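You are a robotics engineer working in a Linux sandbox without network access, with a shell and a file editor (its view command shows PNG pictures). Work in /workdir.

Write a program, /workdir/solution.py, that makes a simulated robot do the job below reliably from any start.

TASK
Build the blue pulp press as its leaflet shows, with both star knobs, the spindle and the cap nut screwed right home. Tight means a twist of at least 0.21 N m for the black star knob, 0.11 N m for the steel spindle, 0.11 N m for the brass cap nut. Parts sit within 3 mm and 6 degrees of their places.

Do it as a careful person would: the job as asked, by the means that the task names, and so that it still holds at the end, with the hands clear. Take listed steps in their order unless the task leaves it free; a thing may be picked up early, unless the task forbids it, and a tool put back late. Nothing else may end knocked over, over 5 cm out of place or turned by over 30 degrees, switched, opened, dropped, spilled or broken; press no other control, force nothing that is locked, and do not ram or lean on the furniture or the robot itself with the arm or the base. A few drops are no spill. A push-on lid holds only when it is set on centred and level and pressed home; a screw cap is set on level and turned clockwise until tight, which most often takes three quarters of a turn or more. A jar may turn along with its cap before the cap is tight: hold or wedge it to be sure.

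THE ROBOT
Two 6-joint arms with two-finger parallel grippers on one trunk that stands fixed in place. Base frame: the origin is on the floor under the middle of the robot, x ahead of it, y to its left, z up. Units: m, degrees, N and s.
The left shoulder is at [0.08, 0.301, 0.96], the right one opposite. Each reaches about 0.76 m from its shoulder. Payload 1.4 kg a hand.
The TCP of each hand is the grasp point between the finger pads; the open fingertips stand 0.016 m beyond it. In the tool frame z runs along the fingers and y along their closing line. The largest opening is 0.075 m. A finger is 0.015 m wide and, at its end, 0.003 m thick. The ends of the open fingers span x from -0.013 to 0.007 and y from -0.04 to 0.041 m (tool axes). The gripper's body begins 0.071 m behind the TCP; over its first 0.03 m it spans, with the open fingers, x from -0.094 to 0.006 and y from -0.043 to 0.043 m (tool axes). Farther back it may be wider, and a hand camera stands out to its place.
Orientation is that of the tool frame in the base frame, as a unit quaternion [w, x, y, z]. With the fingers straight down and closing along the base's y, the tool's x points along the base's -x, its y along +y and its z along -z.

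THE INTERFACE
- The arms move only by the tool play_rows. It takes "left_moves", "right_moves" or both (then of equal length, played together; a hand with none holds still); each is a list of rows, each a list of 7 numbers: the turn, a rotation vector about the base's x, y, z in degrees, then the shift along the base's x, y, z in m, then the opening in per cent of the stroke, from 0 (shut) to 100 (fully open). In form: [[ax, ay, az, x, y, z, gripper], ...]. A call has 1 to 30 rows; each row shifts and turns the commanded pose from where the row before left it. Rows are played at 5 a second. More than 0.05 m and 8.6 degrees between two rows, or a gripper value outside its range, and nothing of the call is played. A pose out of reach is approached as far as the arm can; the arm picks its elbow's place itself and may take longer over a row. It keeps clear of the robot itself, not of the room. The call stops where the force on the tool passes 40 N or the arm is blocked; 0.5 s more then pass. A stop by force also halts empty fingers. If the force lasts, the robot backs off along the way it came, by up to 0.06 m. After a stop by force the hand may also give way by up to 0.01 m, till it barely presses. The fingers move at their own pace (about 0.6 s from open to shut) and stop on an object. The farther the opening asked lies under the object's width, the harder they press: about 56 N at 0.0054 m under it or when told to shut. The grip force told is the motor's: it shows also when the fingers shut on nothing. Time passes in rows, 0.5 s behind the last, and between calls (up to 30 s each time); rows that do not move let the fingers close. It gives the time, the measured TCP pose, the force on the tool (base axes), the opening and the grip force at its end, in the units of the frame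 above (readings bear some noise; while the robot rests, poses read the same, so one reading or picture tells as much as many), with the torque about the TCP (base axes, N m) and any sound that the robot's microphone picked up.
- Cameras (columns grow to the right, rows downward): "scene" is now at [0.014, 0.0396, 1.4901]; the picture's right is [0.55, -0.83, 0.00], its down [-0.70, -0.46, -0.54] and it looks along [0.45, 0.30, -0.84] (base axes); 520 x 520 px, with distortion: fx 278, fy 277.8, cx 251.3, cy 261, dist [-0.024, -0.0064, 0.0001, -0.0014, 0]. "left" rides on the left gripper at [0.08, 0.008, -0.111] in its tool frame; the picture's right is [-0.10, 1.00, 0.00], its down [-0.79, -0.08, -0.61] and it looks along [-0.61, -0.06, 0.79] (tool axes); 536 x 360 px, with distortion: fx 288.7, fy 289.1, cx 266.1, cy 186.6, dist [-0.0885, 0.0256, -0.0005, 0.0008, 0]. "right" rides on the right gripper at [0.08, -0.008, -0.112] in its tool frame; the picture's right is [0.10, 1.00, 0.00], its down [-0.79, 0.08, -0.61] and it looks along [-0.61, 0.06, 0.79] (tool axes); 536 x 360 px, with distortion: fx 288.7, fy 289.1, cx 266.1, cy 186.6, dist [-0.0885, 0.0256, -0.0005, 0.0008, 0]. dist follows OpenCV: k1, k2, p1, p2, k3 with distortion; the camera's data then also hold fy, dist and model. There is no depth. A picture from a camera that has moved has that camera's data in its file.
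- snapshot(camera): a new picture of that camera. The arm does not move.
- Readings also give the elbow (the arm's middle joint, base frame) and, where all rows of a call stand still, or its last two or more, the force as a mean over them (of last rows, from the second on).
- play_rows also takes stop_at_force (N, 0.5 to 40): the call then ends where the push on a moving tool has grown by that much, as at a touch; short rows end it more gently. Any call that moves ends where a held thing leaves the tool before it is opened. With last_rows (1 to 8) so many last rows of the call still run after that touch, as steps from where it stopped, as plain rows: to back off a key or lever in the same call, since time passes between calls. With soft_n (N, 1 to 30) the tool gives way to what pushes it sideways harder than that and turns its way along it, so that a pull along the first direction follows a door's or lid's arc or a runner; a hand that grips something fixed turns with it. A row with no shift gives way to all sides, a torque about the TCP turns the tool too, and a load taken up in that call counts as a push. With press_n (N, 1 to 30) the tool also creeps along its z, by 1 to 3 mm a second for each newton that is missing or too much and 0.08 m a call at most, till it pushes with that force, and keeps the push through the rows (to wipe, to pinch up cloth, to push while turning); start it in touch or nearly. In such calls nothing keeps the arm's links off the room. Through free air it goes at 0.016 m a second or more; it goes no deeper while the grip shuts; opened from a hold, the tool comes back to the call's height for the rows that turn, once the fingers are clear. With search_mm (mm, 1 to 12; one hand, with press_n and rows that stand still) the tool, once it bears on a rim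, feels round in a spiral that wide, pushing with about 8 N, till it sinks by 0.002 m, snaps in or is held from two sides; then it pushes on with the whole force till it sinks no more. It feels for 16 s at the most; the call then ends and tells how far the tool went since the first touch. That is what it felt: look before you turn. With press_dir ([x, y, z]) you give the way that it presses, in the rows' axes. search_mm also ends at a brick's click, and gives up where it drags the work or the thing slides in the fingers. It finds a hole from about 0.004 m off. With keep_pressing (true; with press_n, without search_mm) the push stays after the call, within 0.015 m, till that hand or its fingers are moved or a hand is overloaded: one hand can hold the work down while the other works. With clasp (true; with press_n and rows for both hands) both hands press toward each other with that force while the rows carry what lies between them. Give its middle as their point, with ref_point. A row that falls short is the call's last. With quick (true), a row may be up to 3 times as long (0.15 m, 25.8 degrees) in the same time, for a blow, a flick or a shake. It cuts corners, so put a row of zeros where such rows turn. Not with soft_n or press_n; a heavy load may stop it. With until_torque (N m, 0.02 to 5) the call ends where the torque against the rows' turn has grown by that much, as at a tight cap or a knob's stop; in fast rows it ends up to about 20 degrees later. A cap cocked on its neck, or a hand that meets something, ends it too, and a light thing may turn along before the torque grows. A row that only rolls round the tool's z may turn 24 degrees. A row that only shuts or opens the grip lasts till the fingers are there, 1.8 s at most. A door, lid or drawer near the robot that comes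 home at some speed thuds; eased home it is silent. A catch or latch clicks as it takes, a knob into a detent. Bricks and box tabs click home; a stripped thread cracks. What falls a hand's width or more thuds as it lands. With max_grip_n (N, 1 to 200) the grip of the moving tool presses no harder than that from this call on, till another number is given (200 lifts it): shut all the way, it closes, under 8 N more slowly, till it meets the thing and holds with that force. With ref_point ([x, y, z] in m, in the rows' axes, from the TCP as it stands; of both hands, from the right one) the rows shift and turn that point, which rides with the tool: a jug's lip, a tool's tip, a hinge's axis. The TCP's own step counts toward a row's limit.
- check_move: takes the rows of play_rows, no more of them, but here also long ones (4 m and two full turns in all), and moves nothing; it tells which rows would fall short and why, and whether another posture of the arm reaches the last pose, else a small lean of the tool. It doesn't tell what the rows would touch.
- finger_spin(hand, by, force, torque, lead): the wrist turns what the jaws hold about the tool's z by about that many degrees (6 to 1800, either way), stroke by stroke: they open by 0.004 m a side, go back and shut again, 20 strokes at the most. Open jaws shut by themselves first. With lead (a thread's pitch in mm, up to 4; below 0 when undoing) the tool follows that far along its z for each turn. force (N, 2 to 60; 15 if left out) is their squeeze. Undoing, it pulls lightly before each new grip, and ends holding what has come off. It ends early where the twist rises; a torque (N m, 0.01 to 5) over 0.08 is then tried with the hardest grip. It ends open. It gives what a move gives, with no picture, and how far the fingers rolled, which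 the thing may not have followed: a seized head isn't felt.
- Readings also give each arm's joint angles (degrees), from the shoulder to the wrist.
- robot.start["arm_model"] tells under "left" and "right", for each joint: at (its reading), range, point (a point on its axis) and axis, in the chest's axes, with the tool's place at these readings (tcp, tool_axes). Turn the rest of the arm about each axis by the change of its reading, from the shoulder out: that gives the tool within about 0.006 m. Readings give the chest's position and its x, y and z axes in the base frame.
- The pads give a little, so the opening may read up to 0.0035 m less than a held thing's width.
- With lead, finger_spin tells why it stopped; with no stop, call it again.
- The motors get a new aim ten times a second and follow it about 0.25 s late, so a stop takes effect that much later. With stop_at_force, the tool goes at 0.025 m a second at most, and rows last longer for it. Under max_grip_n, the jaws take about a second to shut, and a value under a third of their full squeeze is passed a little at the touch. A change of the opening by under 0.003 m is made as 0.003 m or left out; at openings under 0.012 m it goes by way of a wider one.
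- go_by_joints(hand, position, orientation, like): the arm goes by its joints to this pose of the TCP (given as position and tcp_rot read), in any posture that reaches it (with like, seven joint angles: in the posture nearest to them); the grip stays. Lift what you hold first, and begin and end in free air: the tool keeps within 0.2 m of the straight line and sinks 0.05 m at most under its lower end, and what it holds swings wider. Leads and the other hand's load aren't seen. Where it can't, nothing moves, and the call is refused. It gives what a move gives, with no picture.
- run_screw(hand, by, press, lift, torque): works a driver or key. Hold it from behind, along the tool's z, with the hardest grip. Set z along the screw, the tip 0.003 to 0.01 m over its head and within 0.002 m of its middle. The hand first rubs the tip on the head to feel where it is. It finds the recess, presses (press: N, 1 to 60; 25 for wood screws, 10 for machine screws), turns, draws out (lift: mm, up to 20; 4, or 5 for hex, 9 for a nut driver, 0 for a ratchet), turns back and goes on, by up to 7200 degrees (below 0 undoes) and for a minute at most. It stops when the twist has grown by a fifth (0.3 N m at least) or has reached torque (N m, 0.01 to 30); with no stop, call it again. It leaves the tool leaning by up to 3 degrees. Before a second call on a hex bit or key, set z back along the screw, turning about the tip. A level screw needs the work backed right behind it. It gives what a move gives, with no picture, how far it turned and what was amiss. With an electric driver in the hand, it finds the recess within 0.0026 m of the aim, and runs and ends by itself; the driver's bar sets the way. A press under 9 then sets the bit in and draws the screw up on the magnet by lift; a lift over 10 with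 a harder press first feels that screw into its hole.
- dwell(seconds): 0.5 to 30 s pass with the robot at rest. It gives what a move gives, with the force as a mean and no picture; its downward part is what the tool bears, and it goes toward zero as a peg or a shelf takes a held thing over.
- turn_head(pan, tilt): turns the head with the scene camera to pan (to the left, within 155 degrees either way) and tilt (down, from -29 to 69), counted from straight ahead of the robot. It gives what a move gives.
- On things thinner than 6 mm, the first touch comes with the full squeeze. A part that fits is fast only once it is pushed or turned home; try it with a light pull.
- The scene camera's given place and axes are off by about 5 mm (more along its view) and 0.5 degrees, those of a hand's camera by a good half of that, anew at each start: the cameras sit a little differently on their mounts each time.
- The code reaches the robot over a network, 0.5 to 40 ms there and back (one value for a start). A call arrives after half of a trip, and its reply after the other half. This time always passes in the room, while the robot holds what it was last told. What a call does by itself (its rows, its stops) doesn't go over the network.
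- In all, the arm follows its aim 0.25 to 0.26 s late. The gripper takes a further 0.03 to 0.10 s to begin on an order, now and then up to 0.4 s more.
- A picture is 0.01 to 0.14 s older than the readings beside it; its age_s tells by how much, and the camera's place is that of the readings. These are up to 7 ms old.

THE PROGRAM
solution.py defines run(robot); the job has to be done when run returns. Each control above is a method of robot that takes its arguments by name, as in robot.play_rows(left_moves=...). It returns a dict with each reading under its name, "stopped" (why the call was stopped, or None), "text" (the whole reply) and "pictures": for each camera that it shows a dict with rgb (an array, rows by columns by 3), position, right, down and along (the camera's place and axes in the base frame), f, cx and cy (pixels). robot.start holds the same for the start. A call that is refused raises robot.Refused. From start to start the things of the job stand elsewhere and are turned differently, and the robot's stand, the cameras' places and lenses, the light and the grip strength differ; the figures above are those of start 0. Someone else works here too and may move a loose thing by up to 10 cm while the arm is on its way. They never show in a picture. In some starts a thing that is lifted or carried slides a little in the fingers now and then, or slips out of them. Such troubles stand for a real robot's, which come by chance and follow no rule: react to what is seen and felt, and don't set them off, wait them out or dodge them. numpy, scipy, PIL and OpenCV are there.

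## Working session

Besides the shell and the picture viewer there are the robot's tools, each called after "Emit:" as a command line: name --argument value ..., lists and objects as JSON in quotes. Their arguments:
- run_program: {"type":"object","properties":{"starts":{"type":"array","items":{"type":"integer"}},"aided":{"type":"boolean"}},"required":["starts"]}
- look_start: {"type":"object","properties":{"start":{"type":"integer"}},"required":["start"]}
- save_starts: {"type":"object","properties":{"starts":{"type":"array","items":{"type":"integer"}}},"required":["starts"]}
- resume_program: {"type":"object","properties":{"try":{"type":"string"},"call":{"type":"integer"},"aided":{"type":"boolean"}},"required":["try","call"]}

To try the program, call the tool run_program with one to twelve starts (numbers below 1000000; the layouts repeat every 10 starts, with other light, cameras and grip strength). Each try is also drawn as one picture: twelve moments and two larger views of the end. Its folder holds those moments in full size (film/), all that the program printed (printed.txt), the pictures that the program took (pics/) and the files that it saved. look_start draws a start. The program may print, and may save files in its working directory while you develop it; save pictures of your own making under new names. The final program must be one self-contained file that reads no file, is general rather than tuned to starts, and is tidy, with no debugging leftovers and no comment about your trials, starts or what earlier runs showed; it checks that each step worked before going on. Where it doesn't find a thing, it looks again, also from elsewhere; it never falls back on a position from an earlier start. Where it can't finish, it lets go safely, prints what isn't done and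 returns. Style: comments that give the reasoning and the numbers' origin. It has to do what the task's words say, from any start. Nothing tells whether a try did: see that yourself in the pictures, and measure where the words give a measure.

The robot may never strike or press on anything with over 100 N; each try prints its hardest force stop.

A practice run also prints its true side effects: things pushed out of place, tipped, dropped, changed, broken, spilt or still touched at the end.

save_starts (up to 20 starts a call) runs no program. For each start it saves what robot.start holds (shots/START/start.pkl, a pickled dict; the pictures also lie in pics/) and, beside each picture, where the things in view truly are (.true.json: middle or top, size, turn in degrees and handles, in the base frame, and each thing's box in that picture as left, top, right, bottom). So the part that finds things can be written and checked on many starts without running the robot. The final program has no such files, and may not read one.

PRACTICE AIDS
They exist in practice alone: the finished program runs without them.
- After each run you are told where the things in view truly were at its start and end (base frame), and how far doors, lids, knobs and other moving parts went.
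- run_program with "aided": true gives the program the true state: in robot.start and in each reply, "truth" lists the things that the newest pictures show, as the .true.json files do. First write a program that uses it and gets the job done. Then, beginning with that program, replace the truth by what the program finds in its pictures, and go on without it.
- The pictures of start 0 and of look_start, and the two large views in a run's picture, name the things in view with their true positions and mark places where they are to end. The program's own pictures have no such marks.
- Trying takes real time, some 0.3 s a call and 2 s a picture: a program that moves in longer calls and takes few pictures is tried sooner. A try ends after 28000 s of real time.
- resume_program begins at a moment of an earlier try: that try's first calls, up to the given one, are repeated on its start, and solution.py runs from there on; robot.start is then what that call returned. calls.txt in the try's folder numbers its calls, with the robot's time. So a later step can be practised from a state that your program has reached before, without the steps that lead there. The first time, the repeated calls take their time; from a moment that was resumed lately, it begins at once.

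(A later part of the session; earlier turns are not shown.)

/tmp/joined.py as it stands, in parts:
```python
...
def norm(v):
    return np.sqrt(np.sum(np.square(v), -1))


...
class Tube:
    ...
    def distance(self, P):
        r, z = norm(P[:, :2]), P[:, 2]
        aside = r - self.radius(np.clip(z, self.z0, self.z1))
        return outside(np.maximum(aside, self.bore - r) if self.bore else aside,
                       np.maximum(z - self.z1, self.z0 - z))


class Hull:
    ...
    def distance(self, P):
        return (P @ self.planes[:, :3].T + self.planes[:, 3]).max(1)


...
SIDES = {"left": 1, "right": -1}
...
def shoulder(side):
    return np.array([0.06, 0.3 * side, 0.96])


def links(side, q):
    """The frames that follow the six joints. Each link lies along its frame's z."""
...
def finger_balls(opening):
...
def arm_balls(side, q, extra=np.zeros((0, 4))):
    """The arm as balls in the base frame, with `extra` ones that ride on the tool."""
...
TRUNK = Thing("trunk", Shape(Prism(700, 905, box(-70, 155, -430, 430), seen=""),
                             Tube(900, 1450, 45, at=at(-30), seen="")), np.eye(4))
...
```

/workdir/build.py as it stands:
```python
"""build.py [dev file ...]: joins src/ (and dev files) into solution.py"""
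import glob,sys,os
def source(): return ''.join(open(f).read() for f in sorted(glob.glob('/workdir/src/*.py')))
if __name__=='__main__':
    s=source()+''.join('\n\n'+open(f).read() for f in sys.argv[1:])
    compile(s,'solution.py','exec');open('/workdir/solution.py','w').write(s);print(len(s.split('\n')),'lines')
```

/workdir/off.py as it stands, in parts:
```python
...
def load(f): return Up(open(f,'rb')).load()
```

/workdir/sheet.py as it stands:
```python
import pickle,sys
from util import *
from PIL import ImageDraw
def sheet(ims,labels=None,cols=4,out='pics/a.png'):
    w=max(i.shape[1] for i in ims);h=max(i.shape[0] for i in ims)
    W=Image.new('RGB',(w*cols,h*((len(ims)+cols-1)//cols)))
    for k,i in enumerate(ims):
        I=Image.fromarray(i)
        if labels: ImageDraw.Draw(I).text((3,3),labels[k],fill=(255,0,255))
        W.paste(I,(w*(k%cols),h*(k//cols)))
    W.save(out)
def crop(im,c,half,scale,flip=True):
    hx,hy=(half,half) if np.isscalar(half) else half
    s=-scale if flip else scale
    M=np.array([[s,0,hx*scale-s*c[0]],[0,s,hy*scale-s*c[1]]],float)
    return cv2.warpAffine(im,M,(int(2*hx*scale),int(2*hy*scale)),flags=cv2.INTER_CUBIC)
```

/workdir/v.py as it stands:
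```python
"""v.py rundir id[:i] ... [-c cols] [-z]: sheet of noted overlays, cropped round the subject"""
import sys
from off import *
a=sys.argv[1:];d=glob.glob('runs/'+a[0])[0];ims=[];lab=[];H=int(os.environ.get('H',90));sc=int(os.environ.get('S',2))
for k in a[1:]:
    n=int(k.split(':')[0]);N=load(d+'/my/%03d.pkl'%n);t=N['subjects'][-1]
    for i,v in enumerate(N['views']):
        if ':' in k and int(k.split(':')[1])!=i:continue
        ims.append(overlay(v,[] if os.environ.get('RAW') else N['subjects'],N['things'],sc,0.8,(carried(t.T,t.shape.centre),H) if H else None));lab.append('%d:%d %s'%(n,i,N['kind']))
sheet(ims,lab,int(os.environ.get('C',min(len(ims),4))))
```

```bash
cd /workdir && wc -l runs/020_start3*/dev.txt && grep -v "^   trim\|spot" runs/020_start30/dev.txt | cut -c1-220 | head -120
```

```text
  1218 runs/020_start30/dev.txt
   727 runs/020_start31/dev.txt
   486 runs/020_start32/dev.txt
   493 runs/020_start33/dev.txt
   486 runs/020_start34/dev.txt
   250 runs/020_start35/dev.txt
  1033 runs/020_start36/dev.txt
   405 runs/020_start37/dev.txt
   535 runs/020_start38/dev.txt
   452 runs/020_start39/dev.txt
  6085 total
start 30 /workdir/runs/020_start30
[42] spindle #1 3.01
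[46] spindle #2 5.39
[48] spindle #3 4.55
[66] spindle #4 27.25
[70] spindle #5 9.48
[72] spindle #6 0.0000
[77] spindle #7 2.78
[82] spindle #8 7.55
== checkpoint survey 82 t 273.3 wall 510 cpu 104 MB 431
[('base', [0.413, 0.386, 0.737]), ('leaflet', [0.624, 0.434, 0.737]), ('yoke', [0.395, 0.178, 0.737]), ('holder', [0.524, 0.27, 0.737]), ('ram', [0.296, 0.585, 0.737]), ('wheel', [0.527, 0.068, 0.737]), ('knob', [0.553, 
[82] plan cup 0.91 0 25 180.00 90.00 True
[85] eye #9 0.83
[87] eye #10 0.83
[102] grip [ -3.5  -2.6 -12.2 -10.3  18.    4.8] 0.0390
[102] mishap the fingers missed the cup
[106] again #11 True
[106] plan cup 0.86 0 -25 15.00 292.50 True
[108] eye #12 0.88
[110] eye #13 0.83
[125] grip [-4.9  6.7  0.8 -8.9 18.2 15.9] 0.0022
[125] mishap the fingers missed the cup
[129] again #14 True
[129] plan cup 0.77 0 -20 15.00 300.00 True
[131] eye #15 0.85
[133] eye #16 0.79
[147] grip [-5.5  1.4  1.5 -5.4 33.3 11.1] 0.0061
[147] mishap the fingers missed the cup
[151] again #17 True
[151] plan cup 0.82 0 -20 0.0000 300.00 True
[153] eye #18 0.85
[155] eye #19 0.88
[170] grip [ -6.8   0.6   0.5 -13.6  19.1   5.9] 0.0093
[170] mishap the fingers missed the cup
[174] again #20 True
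[174] plan cup 0.91 0 25 142.50 90.00 True
[176] eye #21 0.80
[178] eye #22 0.83
[193] grip [-0.8 -7.2 -6.1 -4.  20.3  5.4] 0.0301
[193] mishap the fingers missed the cup
[199] again #23 True
[199] plan cup 0.82 0 -25 0.0000 292.50 True
[201] eye #24 0.85
[203] eye #25 0.82
[218] grip [-6.4  0.8 -3.8 -5.7 11.8  7.7] 0.0109
[218] mishap the fingers missed the cup
[222] again #26 True
[222] plan cup 0.76 0 15 142.50 82.50 True
[224] eye #27 0.79
[226] eye #28 0.87
   ! play_rows stopped in row 1 (left hand): the held thing left the tool; the commanded pose is now the measured one [] None [([-0.01, 0.01, 0.0], [0.9, -0.2, -0.8])]
[241] mishap the left arm stopped in row 1 (left hand): the held thing left the tool; the commanded pose is now the measured one
[243] plan cup 0.75 0 25 135.00 90.00 True
[245] eye #29 0.79
[247] eye #30 0.70
[261] grip [ 1.3 -0.3  1.4  2.   0.3  1.9] 0.0448
[263] hold #31 0.77 inhand [-0.2  0.1 10.6] 25.40
[272] sight #32 0.74 0.88 inhand [0.8 0.4 9.3] 25.80
[280] sight #33 0.75 0.87 inhand [0.8 0.4 9.2] 25.80
[280] miss [ 0.1  0.3 -0.6 -0.8  0.5 -2.7] 0.71
[281] depth 0.0048 [ 0.5 -0.8 46.1  1.9  2.1 -0.5]
[287] seat [ 0.2 -0.7 45.9  1.5  2.4 -0.2]
[292] sight #34 0.73 0.79
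[292] set cup [ 0.38 -0.86  0.86] 0.33 -46.21 0.79
   truth [([0.353, 0.323, 0.768], 101.0, 0)]
== checkpoint cup 292 t 603.0 wall 863 cpu 118 MB 431
[292] plan dish 0.85 0 -15 112.50 112.50 True
[298] eye #35 0.67
[300] eye #36 0.70
[309] grip [-0.5  0.2 -0.1  0.  -0.   0.6] 0.0048
[311] hold #37 0.65 inhand [-0.   0.3  9.2] -15.80
[319] sight #38 0.72 0.72 inhand [-0.1  0.4  8.9] -15.60
[325] sight #39 0.75 0.75 inhand [-0.1  0.4  9. ] -15.90
[325] miss [-0.5  0.7  0.4 -1.1  0.3 -1.3] 0.74
[326] depth 0.0037 [-0.   0.   0.4  0.7  1.4 -4.8]
[331] seat [-0.1 -0.2 -0.4  0.5  0.5 -3.9]
[336] sight #40 0.75 0.82
[336] set dish [-0.54 -0.98  3.96] 4.30 0.35 0.82
[336] mishap the dish sits askew
[336] plan dish 0.83 0 0 97.50 97.50 True
[340] eye #41 0.79
[342] eye #42 0.77
[354] grip [-0.1  0.7  0.4 -0.7 -0.5 -1.1] 0.0051
[356] hold #43 0.78 inhand [-0.7  0.2  6. ] -0.10
[362] sight #44 0.72 0.78 inhand [-0.6  0.2  5.9] -0.10
[366] sight #45 0.73 0.78 inhand [-0.6  0.2  5.9] -0.20
[366] miss [-0.5 -0.  -0.  -0.6 -0.1  1.3] 0.78
[367] depth 0.0057 [-0.2 -0.8  0.   1.7  0.8 -2.8]
[370] seat [-0.2 -0.9  0.   1.3  0.6 -2.3]
[375] sight #46 0.74 0.80
[375] set dish [-0.41 -0.63  3.65] 3.86 -1.17 0.80
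[375] mishap the dish sits askew
[375] plan dish 0.83 0 0 82.50 82.50 True
[379] eye #47 0.79
[381] eye #48 0.77
[388] grip [-0.2  0.2 -0.2  0.9 -0.6  2.2] 0.0048
[390] hold #49 0.82 inhand [-0.   0.1  9.6] 0.0000
[397] sight #50 0.71 0.83 inhand [0.  0.2 9.7] -0.70
[406] sight #51 0.71 0.81 inhand [0.1 0.2 9.6] -0.60
[406] miss [ 0.1 -0.1 -0.  -0.4  0.1 -0.7] 0.29
[407] depth 0.0046 [ 0.3 -0.9 -0.   1.6  0.8 -3.9]
[412] seat [ 0.3 -0.7 -0.5  0.8  1.1 -2.6]
[417] sight #52 0.74 0.79
[417] set dish [ 0.27 -0.87 -0.02] 0.55 -1.07 0.79
   truth [([0.4, 0.372, 0.803], -49.0, 0)]
== checkpoint dish 417 t 800.0 wall 1138 cpu 132 MB 431
[417] plan disc 0.54 0 10 337.50 97.50 True
[422] eye #53 0.87
[424] eye #54 0.88
[428] grip [-0.1 -0.1 -0.1  0.5 -0.4  1.7] 0.0570
[430] hold #55 0.81 inhand [ 0.4  0.3 10.3] 10.40
[437] sight #56 0.76 0.84 inhand [ 0.4  0.2 10.5] 10.00
[445] sight #57 0.76 0.83 inhand [ 0.4  0.2 10.4] 9.80
[445] miss [-0.1  0.  -0.1 -0.9 -0.4 -1.9] 0.86
[455] sight #58 0.76 0.89 inhand [ 0.4  0.2 10.2] 9.60
[455] miss [-0.1 -0.4 -0.5  0.4  0.1  1.6] 0.65
[456] depth 0.0051 [  -1.    -0.6 -120.6    1.6    0.5   -3.9]
[460] seat [  -1.3   -0.8 -120.6    1.3    0.3   -1.5]
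[465] sight #59 0.79 0.92
[465] set disc [-0.56 -0.31  0.08] 0.93 120.56 0.92
```

```bash
cd /workdir && for s in 30 31 32 33 34 35 36 37 38 39; do echo $s $(grep checkpoint runs/020_start$s/dev.txt | awk '{print $3":"$6"/"$8}' | tr '\n' ' '); stat -c '%y' runs/020_start$s/dev.txt runs/020_start$s/log.pkl runs/020_start$s/film.png | cut -c12-19 | tr '\n' ' '; echo; done; nproc; free -g; du -sh runs
```

```text
30 survey:273.3/510 cup:603.0/863 dish:800.0/1138 disc:876.0/1247 basket:948.1/1357 ram:1027.1/1490 pillar:1089.7/1615 pillar:1163.2/1743 yoke:1245.1/1905 knob:3261.6/8086 knob:3731.7/9315 :/
09:26:37 06:32:38 00:00:00 
31 survey:226.6/447 cup:293.3/534 dish:520.8/878 disc:598.4/983 basket:665.4/1073 ram:774.6/1241 pillar:1164.7/1989 pillar:1395.4/2441 yoke:1466.9/2565 knob:1953.5/3914 knob:2449.9/5350 :/
08:05:29 06:31:36 00:00:00 
32 survey:200.2/406 cup:277.5/508 dish:354.3/616 disc:417.5/711 basket:491.3/834 ram:549.4/925 pillar:629.5/1098 pillar:698.2/1223 yoke:941.8/1800 :/
07:21:41 06:31:28 00:00:00 
33 survey:223.7/432 cup:283.0/511 dish:341.9/589 disc:401.0/670 basket:473.8/783 ram:545.4/887 pillar:616.7/1011 pillar:708.0/1161 yoke:795.8/1343 knob:1424.7/3385 knob:1994.1/4980 :/
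07:48:09 06:32:19 00:00:00 
34 survey:234.9/466 cup:299.6/553 dish:585.5/987 disc:650.1/1075 basket:721.8/1191 ram:787.2/1294 pillar:851.4/1432 pillar:931.6/1604 yoke:1008.3/1756 :/
07:34:33 06:32:28 00:00:00 
35 survey:196.4/394 cup:270.4/489 dish:342.2/589 disc:449.1/742 basket:515.8/830 ram:599.7/955 pillar:681.0/1091 pillar:745.6/1202 yoke:821.3/1343 :/
06:47:48 06:31:16 00:00:00 
36 survey:185.5/401 cup:241.8/483 dish:309.0/575 disc:371.5/664 basket:446.6/770 ram:508.8/850 pillar:577.5/974 pillar:942.6/1620 yoke:1022.3/1753 knob:1991.5/4372 knob:2675.5/6435 :/
08:19:01 06:31:14 00:00:00 
37 survey:335.6/588 cup:394.9/671 dish:453.4/752 disc:519.1/846 basket:592.7/954 ram:667.8/1058 pillar:737.2/1183 pillar:804.9/1307 yoke:885.2/1473 :/
07:17:27 06:33:44 00:00:00 
38 survey:202.2/387 cup:271.8/475 dish:515.3/837 disc:573.9/921 basket:642.0/1033 ram:713.7/1145 pillar:813.5/1354 pillar:884.5/1490 yoke:973.5/1649 knob:1511.6/3336 knob:2066.3/5204 :/
07:52:03 06:31:45 00:00:00 
39 survey:160.4/342 cup:221.0/437 dish:282.9/528 disc:338.0/612 basket:404.3/719 ram:473.3/816 pillar:540.0/937 pillar:769.0/1433 yoke:835.0/1539 knob:1272.7/2823
07:37:48 06:29:51 00:00:00 
2
               total        used        free      shared  buff/cache   available
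Mem:               3           0           2           0           0           3
Swap:              0           0           0
3.3G	runs
```

```bash
cd /workdir && grep -v "spot" runs/020_start30/dev.txt | cut -c1-260 | sed -n 11,34p; H=150 S=2 python3 v.py runs/020_start30 9 10 12 13
```

```text
[('base', [0.413, 0.386, 0.737]), ('leaflet', [0.624, 0.434, 0.737]), ('yoke', [0.395, 0.178, 0.737]), ('holder', [0.524, 0.27, 0.737]), ('ram', [0.296, 0.585, 0.737]), ('wheel', [0.527, 0.068, 0.737]), ('knob', [0.553, 0.19, 0.737]), ('knob', [0.643, 0.199, 0
[82] plan cup 0.91 0 25 180.00 90.00 True
[85] eye #9 0.83
[87] eye #10 0.83
   trim [[19.8,-7.6,6.9 17.9,-10.9,6.0 6.1,-9.3,3.3 1.7,-4.8,3.6 -7.6,-11.1,3.4 -11.9,-11.6,3.8]] rot [-1.7  5.6  3.3]
   trim [[7.5,-22.6,-3.7 11.8,-20.0,-2.2 10.9,-9.3,-0.2 2.9,-1.1,-0.3 -6.2,-5.8,0.7 -8.8,-8.2,0.0 -3.0,-2.9,-0.5]] rot [ 3.8  2.1 10.9]
[102] grip [ -3.5  -2.6 -12.2 -10.3  18.    4.8] 0.0390
[102] mishap the fingers missed the cup
[106] again #11 True
[106] plan cup 0.86 0 -25 15.00 292.50 True
[108] eye #12 0.88
[110] eye #13 0.83
   trim [[14.7,-10.5,-4.9 2.2,-27.2,-10.4 4.7,-10.1,-4.1 2.6,-2.3,-5.9 5.7,0.6,-6.3 5.0,0.7,-5.1]] rot [ 5.2 -3.   3.3]
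   trim [[19.4,-3.3,-11.4 4.5,-24.5,-11.6 6.8,-9.4,-10.8 4.7,0.2,-5.9 -6.2,-9.1,-5.3 0.7,-4.9,-6.2 0.9,-4.0,-5.5]] rot [ 3.6 -5.3 -1.9]
[125] grip [-4.9  6.7  0.8 -8.9 18.2 15.9] 0.0022
[125] mishap the fingers missed the cup
[129] again #14 True
[129] plan cup 0.77 0 -20 15.00 300.00 True
[131] eye #15 0.85
[133] eye #16 0.79
   trim [[13.6,-11.2,-0.3 13.9,-9.0,-1.0 2.9,-11.6,-2.9 0.5,-2.8,0.2 0.4,-0.6,-0.8]] rot [ 2.   0.3 -0.6]
   trim [[15.3,-7.0,-8.7 13.2,-10.1,-9.5 -6.7,-20.5,-0.6 -3.1,-7.4,-4.7 1.5,-4.8,-3.9 -13.4,-19.4,-6.6 1.1,-17.8,-4.3]] rot [ 4.4 -0.8 -2.3]
[147] grip [-5.5  1.4  1.5 -5.4 33.3 11.1] 0.0061
[147] mishap the fingers missed the cupTraceback (most recent call last):
  File "/workdir/v.py", line 4, in <module>
    a=sys.argv[1:];d=glob.glob('runs/'+a[0])[0];ims=[];lab=[];H=int(os.environ.get('H',90));sc=int(os.environ.get('S',2))
                     ~~~~~~~~~~~~~~~~~~~~~~~^^^
IndexError: list index out of range
```

View /workdir/pics/a.png

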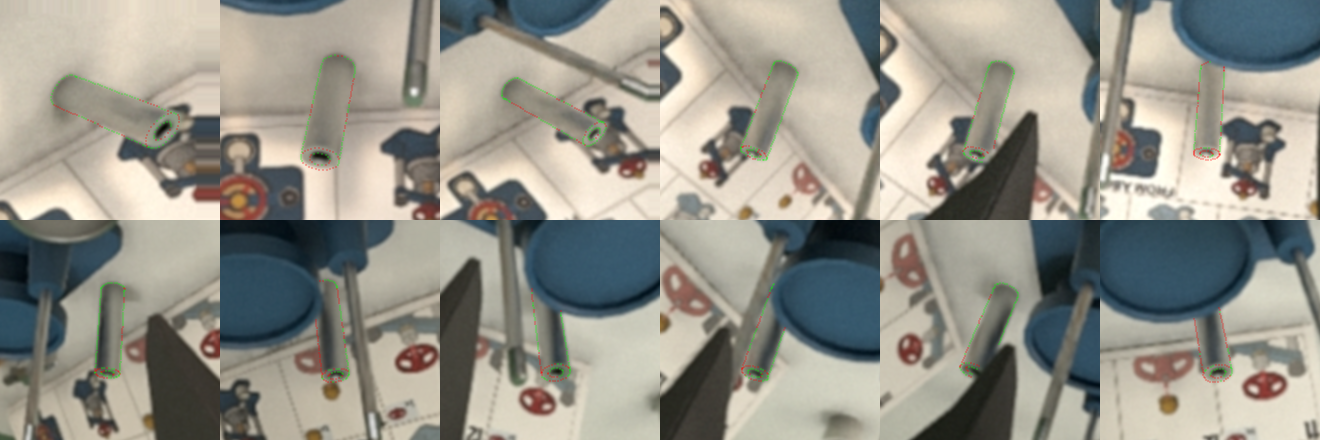

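```bash
cd /workdir && cat off.py v.py | head -70; cat > a1.py <<'EOF'
from off import *
import sys
d=load('runs/%s/calls.pkl'%sys.argv[1]);a,b=map(int,sys.argv[2:4])
for i in range(a,b):
    n,k,r=d['calls'][i]
    if n!='play_rows':print(i,n);continue
    s='left' if 'left_moves' in k else 'right';rows=np.array(k[s+'_moves'])
    print(i,'%.1f'%r['t'],s[0],len(rows),(rows.sum(0)*[1,1,1,1e3,1e3,1e3,0])[:6].round(1),'%.0f'%rows[-1,6],r[s+'_joint angles'],'F',r[s+'_ft_force'],'M',r[s+'_moment'],'w',r[s+'_grip_width'],(r['stopped'] or '')[:70],{x:y for x,y in k.items() if 'moves' not in x} or '')
EOF
python3 a1.py 020_start30 82 104
```

```text
"""offline helpers: from off import *"""
import sys,types,pickle,json,glob,time,os
import build
_m=types.ModuleType('solution');sys.modules['solution']=_m
open('/tmp/joined.py','w').write(build.source())
exec(compile(build.source(),'/tmp/joined.py','exec'),_m.__dict__)
globals().update({k:v for k,v in _m.__dict__.items() if not k.startswith('__')})
from sheet import sheet,crop
np.set_printoptions(suppress=True,precision=2,linewidth=170)
class Still:
    def __init__(s,n): s.start=pickle.load(open(f'/workdir/shots/{n}/start.pkl','rb'))
    def snapshot(s,camera): return s.start
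def true_things(T):
    out=[]
    for t in T:
        n=t['name'].split()[-1]
        if n not in SHAPES: continue
        c=np.array(t['centre']);Y=turn('z',t.get('yaw',0)+0.)
        if n=='spindle' and t.get('tilt',0)>30: P=shift(*c)@Y@turn('y',-t['tilt'])@at(z=-43)
        else:
            z=t['foot_top_z'][0] if 'foot_top_z' in t else c[2]-SHAPES[n].centre[2]
            P=shift(c[0],c[1],z)@Y@at(y={'base':29.5,'dish':14}.get(n,0))
        out.append(Thing(n,SHAPES[n],P))
    return out
def shot_truth(n):
    th={}
    for c in ['scene','left','right']:
        for t in json.load(open(f'/workdir/shots/{n}/pics/000_{c}.true.json'))['things']: th[(t['name'],tuple(t['centre']))]=t
    return list(th.values())
def overlay(v,subjects,things,sc=2,gamma=0.75,box=None):
    im=cv2.resize((255*(v.rgb/255.)**gamma).astype(np.uint8),None,fx=sc,fy=sc,interpolation=cv2.INTER_CUBIC)
    for t in subjects:
        P,uv,n,sh=v.edges(t,things)
        if not len(P):continue
        d,w=v.match(uv,n,2)
        for p,ok in zip(uv,(abs(d)<1)&(w>0.1)):
            x,y=((p+.5)*sc-.5).round().astype(int);im[y:y+1+(sc>2),x:x+1+(sc>2)]=(0,255,0) if ok else (255,0,0)
    if box is not None:
        c=((v.project(box[0])+.5)*sc).astype(int);h=int(box[1]*sc);im=cv2.getRectSubPix(im,(2*h,2*h),(float(c[0]),float(c[1])))
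    return im
import builtins;builtins.SOL=_m.__dict__
def _ss(s,d): s.__dict__.update(d);s.slope=slopes(s.rgb)
View.__setstate__=_ss
class Up(pickle.Unpickler):
    def persistent_load(s,k): return SHAPES[k[1:]] if k[0]=='S' else TRUNK if k=='T' else None
def load(f): return Up(open(f,'rb')).load()
"""v.py rundir id[:i] ... [-c cols] [-z]: sheet of noted overlays, cropped round the subject"""
import sys
from off import *
a=sys.argv[1:];d=glob.glob('runs/'+a[0])[0];ims=[];lab=[];H=int(os.environ.get('H',90));sc=int(os.environ.get('S',2))
for k in a[1:]:
    n=int(k.split(':')[0]);N=load(d+'/my/%03d.pkl'%n);t=N['subjects'][-1]
    for i,v in enumerate(N['views']):
        if ':' in k and int(k.split(':')[1])!=i:continue
        ims.append(overlay(v,[] if os.environ.get('RAW') else N['subjects'],N['things'],sc,0.8,(carried(t.T,t.shape.centre),H) if H else None));lab.append('%d:%d %s'%(n,i,N['kind']))
sheet(ims,lab,int(os.environ.get('C',min(len(ims),4))))
82 281.1 l 13 [   8.6    6.    39.7 -177.6  283.7  -16.1] 84 [-43.1, -2.5, 0.0, 108.0, 61.4, 104.4, 62.6] F [2.4, 0.9, 2.0] M [-0.06, -0.06, 0.05] w 0.063  
83 284.3 l 13 [   2.7    5.5   27.9 -135.6    2.8 -148.5] 84 [-63.4, -5.2, 0.0, 146.6, 28.2, 111.8, 67.0] F [1.9, 2.3, 0.1] M [-0.1, -0.05, -0.09] w 0.063  
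84 snapshot
85 286.8 l 9 [ -3.1   2.5  -1.2  -3.1  -7.4 -39.1] 84 [-63.8, 3.2, 0.0, 149.4, 19.5, 112.4, 66.4] F [-0.8, 1.1, 2.1] M [-0.09, -0.03, -0.07] w 0.063  
86 snapshot
87 288.1 l 3 [ 1.  -4.8 -2.1  9.2 18.7 11.9] 84 [-65.7, 2.8, 0.0, 149.0, 18.7, 109.5, 63.9] F [1.6, -1.1, -2.8] M [-0.02, 0.04, 0.04] w 0.063  
88 289.3 l 3 [ -0.9  -1.5   2.1   9.6 -17.7  -3.2] 84 [-63.1, 1.6, 0.0, 149.5, 18.7, 109.0, 67.9] F [0.4, 3.4, -1.5] M [0.05, 0.02, -0.06] w 0.063  
89 290.4 l 3 [-0.5 -0.5  1.1  3.9 -7.8 -0.4] 84 [-62.2, 1.1, 0.0, 150.0, 19.2, 108.5, 70.5] F [0.2, 3.5, -1.2] M [0.06, 0.04, -0.05] w 0.063  
90 291.6 l 3 [ 3.1 -1.1 -0.   9.1  9.3 -3.6] 84 [-60.9, 1.2, 0.0, 150.4, 16.5, 108.6, 71.6] F [-1.8, 0.9, 2.5] M [-0.06, 0.06, -0.06] w 0.063  
91 292.7 l 3 [ 2.3 -0.3 -0.   1.9  4.6  4.3] 84 [-60.1, 1.0, 0.0, 150.8, 15.5, 108.7, 72.4] F [0.4, 3.8, -1.0] M [-0.06, 0.05, -0.08] w 0.063  
92 293.5 l 1 [-1.1 -0.3 -3.4 -9.7 18.5  0.7] 84 [-64.9, 1.3, 0.0, 150.5, 14.1, 107.8, 66.3] F [-0.8, -3.3, 1.1] M [-0.06, 0.04, 0.07] w 0.063  
93 296.4 l 12 [ -0.9   6.8   2.4  -7.4  -2.9 -21.1] 84 [-62.8, 8.5, 0.0, 148.9, 12.3, 112.1, 67.6] F [-2.6, -2.7, 1.6] M [-0.05, -0.05, -0.09] w 0.063  
94 297.6 l 3 [-3.6 -2.2 -3.2 -8.3 -9.7 -0.1] 84 [-65.4, 8.4, 0.0, 148.9, 12.4, 109.4, 63.2] F [1.9, 1.4, -2.1] M [0.02, 0.06, 0.05] w 0.063  
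95 298.7 l 3 [ -1.7  -0.9   1.8   5.8 -15.3  -1.9] 84 [-64.5, 8.2, 0.0, 149.6, 13.8, 108.4, 65.1] F [-0.1, 3.0, -2.6] M [0.07, 0.06, -0.07] w 0.063  
96 299.9 l 3 [-0.1 -0.8  1.9  7.1 -8.2 -0.4] 84 [-62.5, 7.5, 0.0, 150.3, 14.8, 108.0, 69.3] F [0.4, 3.6, -2.6] M [-0.01, 0.02, -0.01] w 0.063  
97 301.0 l 3 [ 2.4 -2.3  0.4 15.8 16.4 -1.3] 84 [-61.5, 8.1, 0.0, 150.2, 12.9, 107.4, 70.8] F [-3.2, -0.8, 1.1] M [-0.02, 0.07, -0.03] w 0.063  
98 302.2 l 3 [ 1.5  0.2  0.2 -3.8 -1.7  3. ] 84 [-61.2, 7.6, 0.0, 150.5, 12.0, 107.5, 71.3] F [0.8, 3.5, -1.0] M [-0.06, 0.03, -0.08] w 0.063  
99 303.6 l 4 [ -2.8   4.8  -9.2 -13.1 -10.2  -0.3] 84 [-61.1, 7.3, 0.0, 150.7, 12.3, 107.9, 63.2] F [0.9, 2.3, -1.6] M [0.02, -0.09, 0.05] w 0.063  
100 304.3 l 1 [ 0.2 -1.7 -1.9 -5.7 23.4  1.5] 84 [-65.8, 7.4, 0.0, 149.7, 11.9, 107.3, 57.1] F [-0.3, -2.9, 1.8] M [-0.05, 0.08, 0.04] w 0.063  
101 306.6 l 1 [0. 0. 0. 0. 0. 0.] 0 [-66.0, 7.5, 0.0, 149.4, 11.2, 106.6, 55.5] F [-0.3, -3.4, -0.1] M [0.03, 0.05, 0.03] w 0.039  {'max_grip_n': 12}
102 307.4 l 1 [0. 0. 0. 0. 0. 0.] 68 [-66.0, 7.5, 0.0, 149.4, 11.2, 106.7, 55.6] F [-0.3, -3.5, 0.1] M [0.0, 0.03, 0.06] w 0.0509  {'max_grip_n': 200}
103 310.4 l 12 [ 2.6 -1.4 -2.2 -3.  26.9 56.6] 68 [-69.8, 0.0, 0.0, 142.6, 21.7, 105.1, 49.4] F [-0.1, 0.4, -3.5] M [0.07, 0.03, 0.04] w 0.0509  
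```

```bash
cd /workdir && cat > a2.py <<'EOF'
from off import *
R=[]
for s in range(30,40):
    d=load('runs/020_start%d/calls.pkl'%s)
    for m in d['moves']:
        if not m['free'] or m['rest']==0: continue
        side=SIDES[m['arm']];miss=m['q']-m['goal']
        C,r=arm_balls(side,m['read'],finger_balls(.06));dd=TRUNK.shape.distance(C)-r
        fr=links(side,m['read']);w=fr[4][:3,3]-shoulder(side)
        R.append((s,side,np.abs(miss).max(),dd[3:].min(),dd[3:].argmin()+3,norm(w[:2]),m['read'],miss,m['pace']))
R.sort(key=lambda x:-x[2])
print(len(R),np.percentile([r[2] for r in R],[50,75,90,95,99]))
for r in R[:60]: print(r[0],r[1],'%.1f trunk %.3f(%d) wr %.2f'%r[2:6],r[6].round(0),r[7].round(1),'%.2f'%r[8])
print('small trunk')
R.sort(key=lambda x:x[3])
for r in R[:50]: print(r[0],r[1],'%.1f trunk %.3f(%d) wr %.2f'%r[2:6],r[6].round(0),r[7].round(1),'%.2f'%r[8])
EOF
python3 a2.py
```

```text
1607 [ 0.59  1.28  4.76 12.76 76.73]Traceback (most recent call last):
  File "/workdir/a2.py", line 13, in <module>
    for r in R[:60]: print(r[0],r[1],'%.1f trunk %.3f(%d) wr %.2f'%r[2:6],r[6].round(0),r[7].round(1),'%.2f'%r[8])
                                                                                                      ~~~~~~^~~~~
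TypeError: only length-1 arrays can be converted to Python scalars
```

```bash
cd /workdir && sed -i "s/m\['pace'\]))/np.min(m['pace'])))/" a2.py && python3 a2.py | cut -c1-170
```

```text
1607 [ 0.59  1.28  4.76 12.76 76.73]
37 1 110.3 trunk 0.217(44) wr 0.06 [ 10. -41.  94.  87.  98.  -5.] [   2.  -110.3   59.9   33.7   42.3   36.1] 1.00
37 1 105.3 trunk 0.269(3) wr 0.35 [-10.  33.  14.  87.  43.  -7.] [ -11.8    8.  -105.3   90.1  -56.5  -31.8] 0.78
37 1 104.6 trunk 0.274(35) wr 0.35 [ -8.  26.  30.  87.  49. -15.] [ -13.7   17.9 -104.6   68.9  -48.1    6.8] 1.00
37 1 103.1 trunk 0.279(3) wr 0.35 [-8. 30. 21. 87. 46. -9.] [ -21.8   15.9 -103.1   46.3  -60.8  -80.2] 1.00
37 1 99.6 trunk 0.274(3) wr 0.35 [-10.  31.  18.  84.  41.  -5.] [-21.    8.7 -99.6  39.3 -59.6 -27. ] 0.67
34 -1 92.3 trunk 0.186(3) wr 0.52 [ 30.  63.  14.  72.  56. -42.] [ 24.5  37.7 -92.3  23.1 -47.6  14.1] 0.30
37 1 89.9 trunk 0.036(33) wr 0.18 [ 33. -13. 153.  31. 122. 117.] [ 28.  -64.8  89.9 -17.8  28.8  63.4] 1.00
37 1 89.5 trunk 0.273(35) wr 0.35 [ -7.  25.  33.  87.  52. -16.] [-30.8  -7.2 -68.8  35.3 -64.8 -89.5] 1.00
37 1 87.4 trunk 0.278(3) wr 0.35 [-9. 30. 20. 85. 44. -7.] [-26.3   4.3 -87.4  32.2 -53.7 -48. ] 1.00
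37 1 84.9 trunk 0.212(44) wr 0.06 [ 11. -40.  95.  87.  98.  -2.] [-16.4 -84.9  33.2  18.7  -2.9  50.4] 1.00
37 1 81.7 trunk 0.054(35) wr 0.26 [ -3.   7. 144.  -1.  60.   2.] [-13.7 -42.   81.7 -66.5  -8.   55.6] 0.96
37 1 80.8 trunk 0.272(35) wr 0.35 [ -7.  25.  34.  87.  52. -16.] [-19.6   1.6 -80.8  70.5 -23.   22.5] 1.00
37 1 80.5 trunk 0.213(44) wr 0.06 [ 11. -40.  95.  87.  99.  -2.] [  5.  -70.4   6.   22.6   3.8 -80.5] 1.00
37 1 79.1 trunk 0.214(44) wr 0.06 [ 10. -40.  94.  87.  98.  -3.] [ -4.8 -79.1   8.7  48.3 -20.4 -60.8] 1.00
37 1 79.0 trunk 0.273(3) wr 0.35 [ -7.  25.  33.  87.  52. -16.] [-33.9   4.5 -79.   58.9 -44.2 -58.2] 1.00
37 1 78.0 trunk 0.268(3) wr 0.35 [-10.  33.  14.  86.  41.  -5.] [-26.4  -6.4 -76.2  59.5 -78.  -30.9] 0.73
37 1 76.9 trunk 0.221(44) wr 0.05 [ 10. -41.  93.  87.  98.  -5.] [  8.6 -76.9   6.8  22.8  14.8 -63.6] 1.00
37 1 74.8 trunk 0.212(44) wr 0.06 [ 11. -40.  95.  87.  99.  -2.] [  1.  -69.9 -15.4  74.8  34.6  42.8] 1.00
37 1 74.4 trunk 0.271(3) wr 0.35 [ -8.  32.  15.  89.  46. -11.] [-14.2  -5.6 -74.4  48.3 -13.7  41.2] 1.00
37 1 73.9 trunk 0.277(3) wr 0.35 [-9. 30. 18. 87. 44. -9.] [-16.5 -25.2 -41.9  31.6 -24.3  73.9] 0.95
37 1 72.3 trunk 0.184(35) wr 0.36 [ 10.  22. 106.  42. 101. -47.] [ -0.5 -43.1  72.3 -36.3  -9.5  17.5] 1.00
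37 1 71.7 trunk 0.273(35) wr 0.35 [ -7.  25.  32.  88.  51. -17.] [-21.8 -19.3 -38.   35.5 -56.6 -71.7] 1.00
37 1 71.1 trunk 0.168(8) wr 0.34 [ 10.  10. 119.  15.  61. -34.] [  2.8 -53.6  71.1 -33.3   9.2  13.9] 0.30
37 1 70.8 trunk 0.268(3) wr 0.35 [-10.  33.  14.  86.  42.  -5.] [-18.1  -9.2 -70.8  43.4 -20.2  50.2] 0.60
37 1 70.7 trunk 0.193(3) wr 0.54 [16. 62. 15. 49. 64.  8.] [  4.5  19.6 -59.4 -10.5  -7.1  70.7] 0.30
37 1 70.1 trunk 0.274(3) wr 0.35 [-11.  31.  17.  81.  39.  -0.] [-15.5 -20.2 -41.3  26.2 -25.   70.1] 0.38
37 1 68.4 trunk 0.277(3) wr 0.35 [-8. 30. 19. 88. 45. -9.] [-19.5 -16.5 -52.3  34.8 -68.4 -57.7] 1.00
37 1 66.7 trunk 0.268(3) wr 0.35 [-10.  33.  14.  86.  42.  -6.] [-29.6  -3.  -66.7  27.  -44.6  18.9] 0.94
37 1 65.0 trunk 0.278(3) wr 0.35 [ -8.  27.  27.  87.  49. -15.] [-20.8 -34.2 -19.2  15.  -52.6 -65. ] 1.00
32 -1 64.9 trunk 0.140(3) wr 0.55 [  9.  75.  14.  65.  89. -13.] [-13.4  29.4 -33.5  -9.9   4.4 -64.9] 0.30
37 1 64.8 trunk 0.154(7) wr 0.38 [ 17.  30. 118.  -6.  75. -24.] [ 12.3 -26.8  64.8 -49.7  15.2  34.5] 0.30
37 1 63.4 trunk 0.279(3) wr 0.35 [ -8.  30.  21.  88.  46. -12.] [-21.6  -5.9 -63.4  37.8 -27.8  15.9] 1.00
37 1 62.9 trunk 0.274(3) wr 0.35 [-10.  31.  17.  85.  43.  -7.] [-15.5 -14.2 -62.9  55.  -15.3  54.8] 0.56
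37 1 60.9 trunk 0.188(3) wr 0.53 [ 1. 63. 19. 65. 57.  6.] [ -2.5  17.  -60.9  32.5   2.8  46.5] 1.00
37 1 60.6 trunk 0.278(35) wr 0.35 [ -8.  29.  25.  87.  47. -14.] [-15.2 -31.8 -21.   21.6 -12.   60.6] 1.00
37 1 58.0 trunk 0.203(6) wr 0.46 [ 20.  41.  77.  48. 135. 110.] [ 13.3 -22.1  44.1 -21.9  39.6  58. ] 1.00
37 1 54.1 trunk 0.272(35) wr 0.35 [ -7.  27.  30.  88.  50. -17.] [-12.7 -31.4 -19.8  30.4 -10.6  54.1] 1.00
37 1 50.4 trunk 0.037(33) wr 0.18 [ 33. -12. 153.  31. 122. 116.] [ 19.9 -40.5  50.4 -19.2  15.7  25.4] 1.00
37 1 50.1 trunk 0.193(3) wr 0.53 [ 1. 62. 20. 64. 59. -0.] [ -0.5  14.2 -50.1  20.6 -16.8  38. ] 1.00
37 1 49.5 trunk 0.132(35) wr 0.33 [ 17.  11. 108.  47.  80. -28.] [ -9.4 -23.8  35.6 -20.3 -25.   49.5] 1.00
32 -1 48.9 trunk 0.137(3) wr 0.56 [  8.  76.  20.  57.  88. -19.] [-15.7  36.2 -48.9   0.9 -13.2 -21.6] 0.30
37 1 48.2 trunk 0.179(4) wr 0.47 [ -7.  53.  89.   9.  36. -14.] [-13.2  -6.9  31.9 -34.7 -20.2  48.2] 0.73
34 -1 45.5 trunk 0.179(3) wr 0.53 [ 31.  65.  17.  68.  55. -42.] [ 22.3  14.1 -45.5  16.6 -17.3 -20.5] 0.30
37 1 42.9 trunk 0.191(6) wr 0.48 [ 39.  55.  49.  86. 150. 107.] [  2.2 -20.8  35.4 -42.9   7.8 -26.1] 0.25
37 1 41.8 trunk 0.265(35) wr 0.35 [ -7.  24.  36.  86.  53. -16.] [-13.1 -41.8 -10.7  28.5  -8.8  36.4] 1.00
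34 -1 41.1 trunk 0.178(3) wr 0.51 [ 30.  65.  16.  89.  76. -69.] [ 20.7  10.2 -35.1  29.1   0.5 -41.1] 0.30
32 -1 38.7 trunk 0.147(3) wr 0.55 [ 7. 74. 19. 68. 91.  6.] [  7.2   9.8 -14.6  -4.7  -0.8 -38.7] 1.00
37 1 37.0 trunk 0.081(99) wr 0.20 [  0. -24. 132.  47.  84.  35.] [ -2.2 -37.    2.6  12.9  -1.2 -28.3] 0.30
34 -1 36.5 trunk 0.068(35) wr 0.32 [ 24.   8. 115.  38.  71.  14.] [ 36.5 -22.7  16.  -27.2  -8.8  -6.7] 0.30
34 -1 33.5 trunk 0.183(3) wr 0.52 [ 30.  64.  14.  70.  56. -42.] [ 33.5   1.3 -26.   -3.6 -30.1  -1.3] 0.60
34 -1 33.3 trunk 0.194(5) wr 0.48 [ 0. 49. 71. 44. 84. 52.] [  5.1 -12.3  33.3 -29.3   1.4  -5.3] 1.00
37 1 32.0 trunk 0.193(8) wr 0.39 [ 12.  17. 104.  16. 101.  20.] [  0.  -26.7  21.9 -14.1  -5.2 -32. ] 1.00
37 1 31.6 trunk 0.235(8) wr 0.47 [ 31.  38.  65.  47. 126.  51.] [ -2.8  -7.2  19.2 -31.6  -9.3 -22.7] 1.00
37 1 31.3 trunk 0.204(7) wr 0.48 [ 39.  54.  44.  87. 151.  97.] [ -0.  -16.3  31.3 -27.7   1.9 -13.1] 0.50
32 -1 30.5 trunk 0.190(35) wr 0.41 [ 2. 33. 98. 30. 79. 13.] [ 10.8   0.9   0.7 -16.4   2.3 -30.5] 1.00
34 -1 30.4 trunk 0.229(6) wr 0.48 [ 24.  47.  54.  67.  81. -57.] [ 19.8   1.2 -15.   14.6 -16.8 -30.4] 1.00
37 1 29.7 trunk 0.224(7) wr 0.46 [16. 33. 78. 29. 66. -6.] [ -4.7   6.4 -29.7  10.2 -18.   21.2] 0.30
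37 1 28.7 trunk 0.104(35) wr 0.31 [ 16.   7. 116.  38.  89. -16.] [ -6.4 -26.9  24.  -27.8 -21.3  28.7] 1.00
32 -1 26.2 trunk 0.154(3) wr 0.54 [  1.  72.  22.  73.  50. -81.] [ -3.6   8.2 -19.5  18.  -26.2 -19. ] 1.00
32 -1 25.5 trunk 0.148(3) wr 0.52 [  8.  86.  21.  89. 100. -52.] [ 17.9  22.7 -24.1  25.5  13.1  -2. ] 0.30
small trunk
31 -1 0.5 trunk 0.011(35) wr 0.35 [ 57.  19. 121.  12. 126.  48.] [-0.4 -0.2 -0.5  0.4 -0.3 -0.2] 0.37
31 -1 0.7 trunk 0.013(35) wr 0.34 [ 57.  24. 124.   3. 126.  47.] [ 0.  -0.2  0.4 -0.7 -0.2 -0.6] 0.30
31 -1 0.4 trunk 0.013(35) wr 0.35 [ 59.  20. 122.   6. 129.  48.] [-0.2  0.   0.3 -0.3 -0.4 -0.1] 0.54
30 1 1.0 trunk 0.013(91) wr 0.27 [-50.  24. 129.  41.  84.  26.] [ 0.7 -0.1  0.6 -0.1  1.  -0.1] 0.50
31 1 0.5 trunk 0.014(35) wr 0.35 [ 59.  24. 123.   0. 128.  49.] [-0.2 -0.5  0.3 -0.3 -0.1  0.1] 0.30
31 -1 0.6 trunk 0.015(35) wr 0.35 [ 59.  26. 124.  -1. 130.  47.] [ 0.   0.2 -0.1  0.6 -0.1  0. ] 0.30
30 1 0.6 trunk 0.015(99) wr 0.28 [-50.  28. 129.  36.  82.  27.] [ 0.6  0.2 -0.2  0.3 -0.1  0.2] 0.25
31 1 0.7 trunk 0.015(35) wr 0.35 [ 59.  19. 120.   8. 128.  48.] [-0.2 -0.7 -0.3  0.4 -0.5  0. ] 0.70
30 1 10.0 trunk 0.020(38) wr 0.21 [-64.   3. 149.  20. 112.  66.] [ -5.7   1.7   0.5  -3.8  -1.4 -10. ] 0.50
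39 1 0.3 trunk 0.020(35) wr 0.27 [-18.  13. 131.  36.  89.   5.] [ 0.1  0.1  0.2 -0.3 -0.1  0.1] 1.00
31 1 0.7 trunk 0.020(6) wr 0.39 [ 87.  24.  77.  70. 127.  94.] [ 0.1 -0.  -0.7  0.2 -0.1  0.1] 1.00
39 1 0.4 trunk 0.020(35) wr 0.27 [-18.  18. 133.  30.  89.   6.] [-0.1 -0.1  0.4 -0.4 -0.2 -0. ] 0.50
39 1 0.3 trunk 0.020(35) wr 0.27 [-18.  22. 134.  25.  89.   6.] [-0.1 -0.1 -0.1  0.3  0.1 -0.1] 0.25
30 1 1.7 trunk 0.021(99) wr 0.27 [-49.  19. 128.  46.  82.  28.] [ 1.7 -0.5  0.1 -0.3  0.1  0.7] 1.00
32 1 0.3 trunk 0.022(35) wr 0.28 [ 77.  -1. 110.  60. 128.  90.] [ 0.   0.1 -0.   0.2 -0.3  0.1] 1.00
30 1 10.2 trunk 0.022(15) wr 0.21 [-64.  -5. 147.  28. 112.  67.] [ -6.   -0.6   0.7  -4.6  -1.9 -10.2] 0.38
38 -1 0.5 trunk 0.024(35) wr 0.32 [ 79.   8. 103.  61. 132.  76.] [-0.1  0.1  0.2 -0.5 -0.5 -0.5] 1.00
35 1 0.5 trunk 0.024(35) wr 0.35 [ 83.  17.  89.  76. 125. 102.] [-0.1  0.2  0.3  0.  -0.5 -0.2] 0.96
31 -1 0.6 trunk 0.026(35) wr 0.22 [  1.   9. 140.  42.  84.  19.] [ 0.3 -0.6  0.  -0.2  0.1  0.4] 1.00
31 -1 0.5 trunk 0.027(45) wr 0.25 [ 34.   2. 125.  65.  92.  22.] [-0.2 -0.   0.5 -0.2  0.1 -0.4] 1.00
30 1 1.5 trunk 0.028(15) wr 0.23 [-57.   5. 144.  23. 113.  77.] [ 0.9 -1.5  1.  -0.7 -0.3  0.9] 0.50
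30 1 1.6 trunk 0.029(15) wr 0.23 [-59.  -1. 142.  31. 114.  75.] [ 1.4 -1.6  1.4 -0.2  1.1  1.2] 0.91
30 1 5.1 trunk 0.029(90) wr 0.30 [-52.  36. 119.  50. 105. -36.] [-2.5  0.7 -1.1  4.5  1.7 -5.1] 0.25
31 -1 0.5 trunk 0.030(44) wr 0.23 [  3.  11. 138.  49.  98.   8.] [ 0.1 -0.4  0.1  0.5 -0.1  0.3] 1.00
31 -1 0.4 trunk 0.030(35) wr 0.26 [-35.  13. 131.  44.  91. -20.] [-0.2 -0.3 -0.2  0.4  0.2 -0.1] 1.00
30 1 9.0 trunk 0.030(38) wr 0.22 [-63.   9. 149.  13. 112.  68.] [-5.2  0.9 -1.9 -3.  -1.7 -9. ] 0.25
30 1 0.9 trunk 0.031(9) wr 0.23 [-57.  11. 146.  16. 114.  77.] [ 0.4 -0.9  0.6 -0.7  0.7  0.1] 0.25
34 -1 18.6 trunk 0.031(35) wr 0.28 [ 24.  19. 137.  10. 104.  36.] [ 10.2   7.    7.7 -18.6  -0.5  -2.2] 1.00
30 1 5.1 trunk 0.031(90) wr 0.29 [-54.  31. 124.  44. 102. -39.] [-2.7  0.3 -1.4  3.3  1.2 -5.1] 0.25
30 -1 0.3 trunk 0.031(7) wr 0.37 [ 85.  12.  96.  38. 120.  19.] [0.1 0.3 0.1 0.  0.1 0.1] 1.00
31 -1 0.6 trunk 0.032(99) wr 0.20 [  9.   6. 151.  22.  64. -62.] [ 0.1  0.6  0.  -0.2  0.  -0.1] 0.97
31 -1 0.3 trunk 0.032(45) wr 0.27 [-24.  19. 124.  60.  93. -43.] [ 0.3 -0.3  0.1 -0.2  0.1  0.2] 1.00
31 -1 0.6 trunk 0.033(35) wr 0.39 [ 54.  26.  98.  41. 121.  66.] [ 0.2  0.3 -0.6  0.2  0.1  0.5] 1.00
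31 -1 0.6 trunk 0.033(35) wr 0.23 [ 13.   9. 139.  41.  99. -38.] [-0.4 -0.2  0.1 -0.2 -0.1 -0.6] 1.00
31 -1 0.5 trunk 0.033(35) wr 0.21 [ 11.  -1. 144.  37. 104. -20.] [-0.2 -0.5  0.4 -0.4 -0.  -0.1] 0.96
36 -1 0.1 trunk 0.034(35) wr 0.28 [ 46.  17. 139.   3. 138.  59.] [-0.1  0.   0.1  0.1 -0.   0. ] 0.25
31 -1 0.5 trunk 0.034(39) wr 0.24 [-39.   5. 140.  33.  84. -61.] [ 0.5  0.4 -0.   0.3 -0.1  0.5] 1.00
30 -1 0.7 trunk 0.034(35) wr 0.58 [ 73.  70.  36.  21. 119.  21.] [ 0.1  0.2 -0.  -0.7  0.1  0.1] 1.00
30 1 5.2 trunk 0.034(90) wr 0.29 [-54.  28. 123.  46. 102. -39.] [-2.9  0.8 -1.   0.9  1.2 -5.2] 0.50
30 1 4.7 trunk 0.034(90) wr 0.31 [-52.  33. 118.  53. 105. -35.] [-2.5  1.2 -1.7  2.7  2.2 -4.7] 0.50
30 -1 2.3 trunk 0.034(35) wr 0.59 [ 74.  73.  34.  12. 111.  14.] [ 0.1 -0.7  2.3 -1.1  0.2 -0. ] 1.00
30 1 4.7 trunk 0.034(90) wr 0.31 [-52.  29. 116.  58. 105. -36.] [-2.4  1.9 -1.7  2.6  2.6 -4.7] 0.93
35 1 0.3 trunk 0.034(35) wr 0.31 [ 57.  19. 140. -32. 128.  31.] [-0.   0.2  0.  -0.   0.3 -0. ] 1.00
30 1 5.0 trunk 0.035(90) wr 0.29 [-54.  23. 122.  52. 103. -39.] [-3.1  1.3 -0.9  0.5  1.9 -5. ] 0.55
31 -1 0.2 trunk 0.035(35) wr 0.39 [ 54.  33. 104.  28. 121.  66.] [-0.2  0.1  0.2 -0.2 -0.  -0.1] 0.25
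30 1 8.7 trunk 0.035(37) wr 0.23 [-68.   0. 142.  28. 110.  70.] [-5.  -0.7  1.1 -5.6 -3.8 -8.7] 1.00
36 -1 0.7 trunk 0.035(35) wr 0.28 [ 46.  10. 136.  11. 137.  58.] [-0.2 -0.  -0.  -0.3 -0.7 -0.6] 0.50
39 -1 0.5 trunk 0.035(35) wr 0.37 [ 82.  15.  95.  46. 130.  58.] [-0.1  0.1  0.4 -0.5 -0.4 -0.4] 1.00
37 1 89.9 trunk 0.036(33) wr 0.18 [ 33. -13. 153.  31. 122. 117.] [ 28.  -64.8  89.9 -17.8  28.8  63.4] 1.00
30 1 6.2 trunk 0.036(35) wr 0.26 [-77.   5. 130.  43.  78. -15.] [-3.   4.5 -3.3  0.8 -2.3 -6.2] 1.00
```

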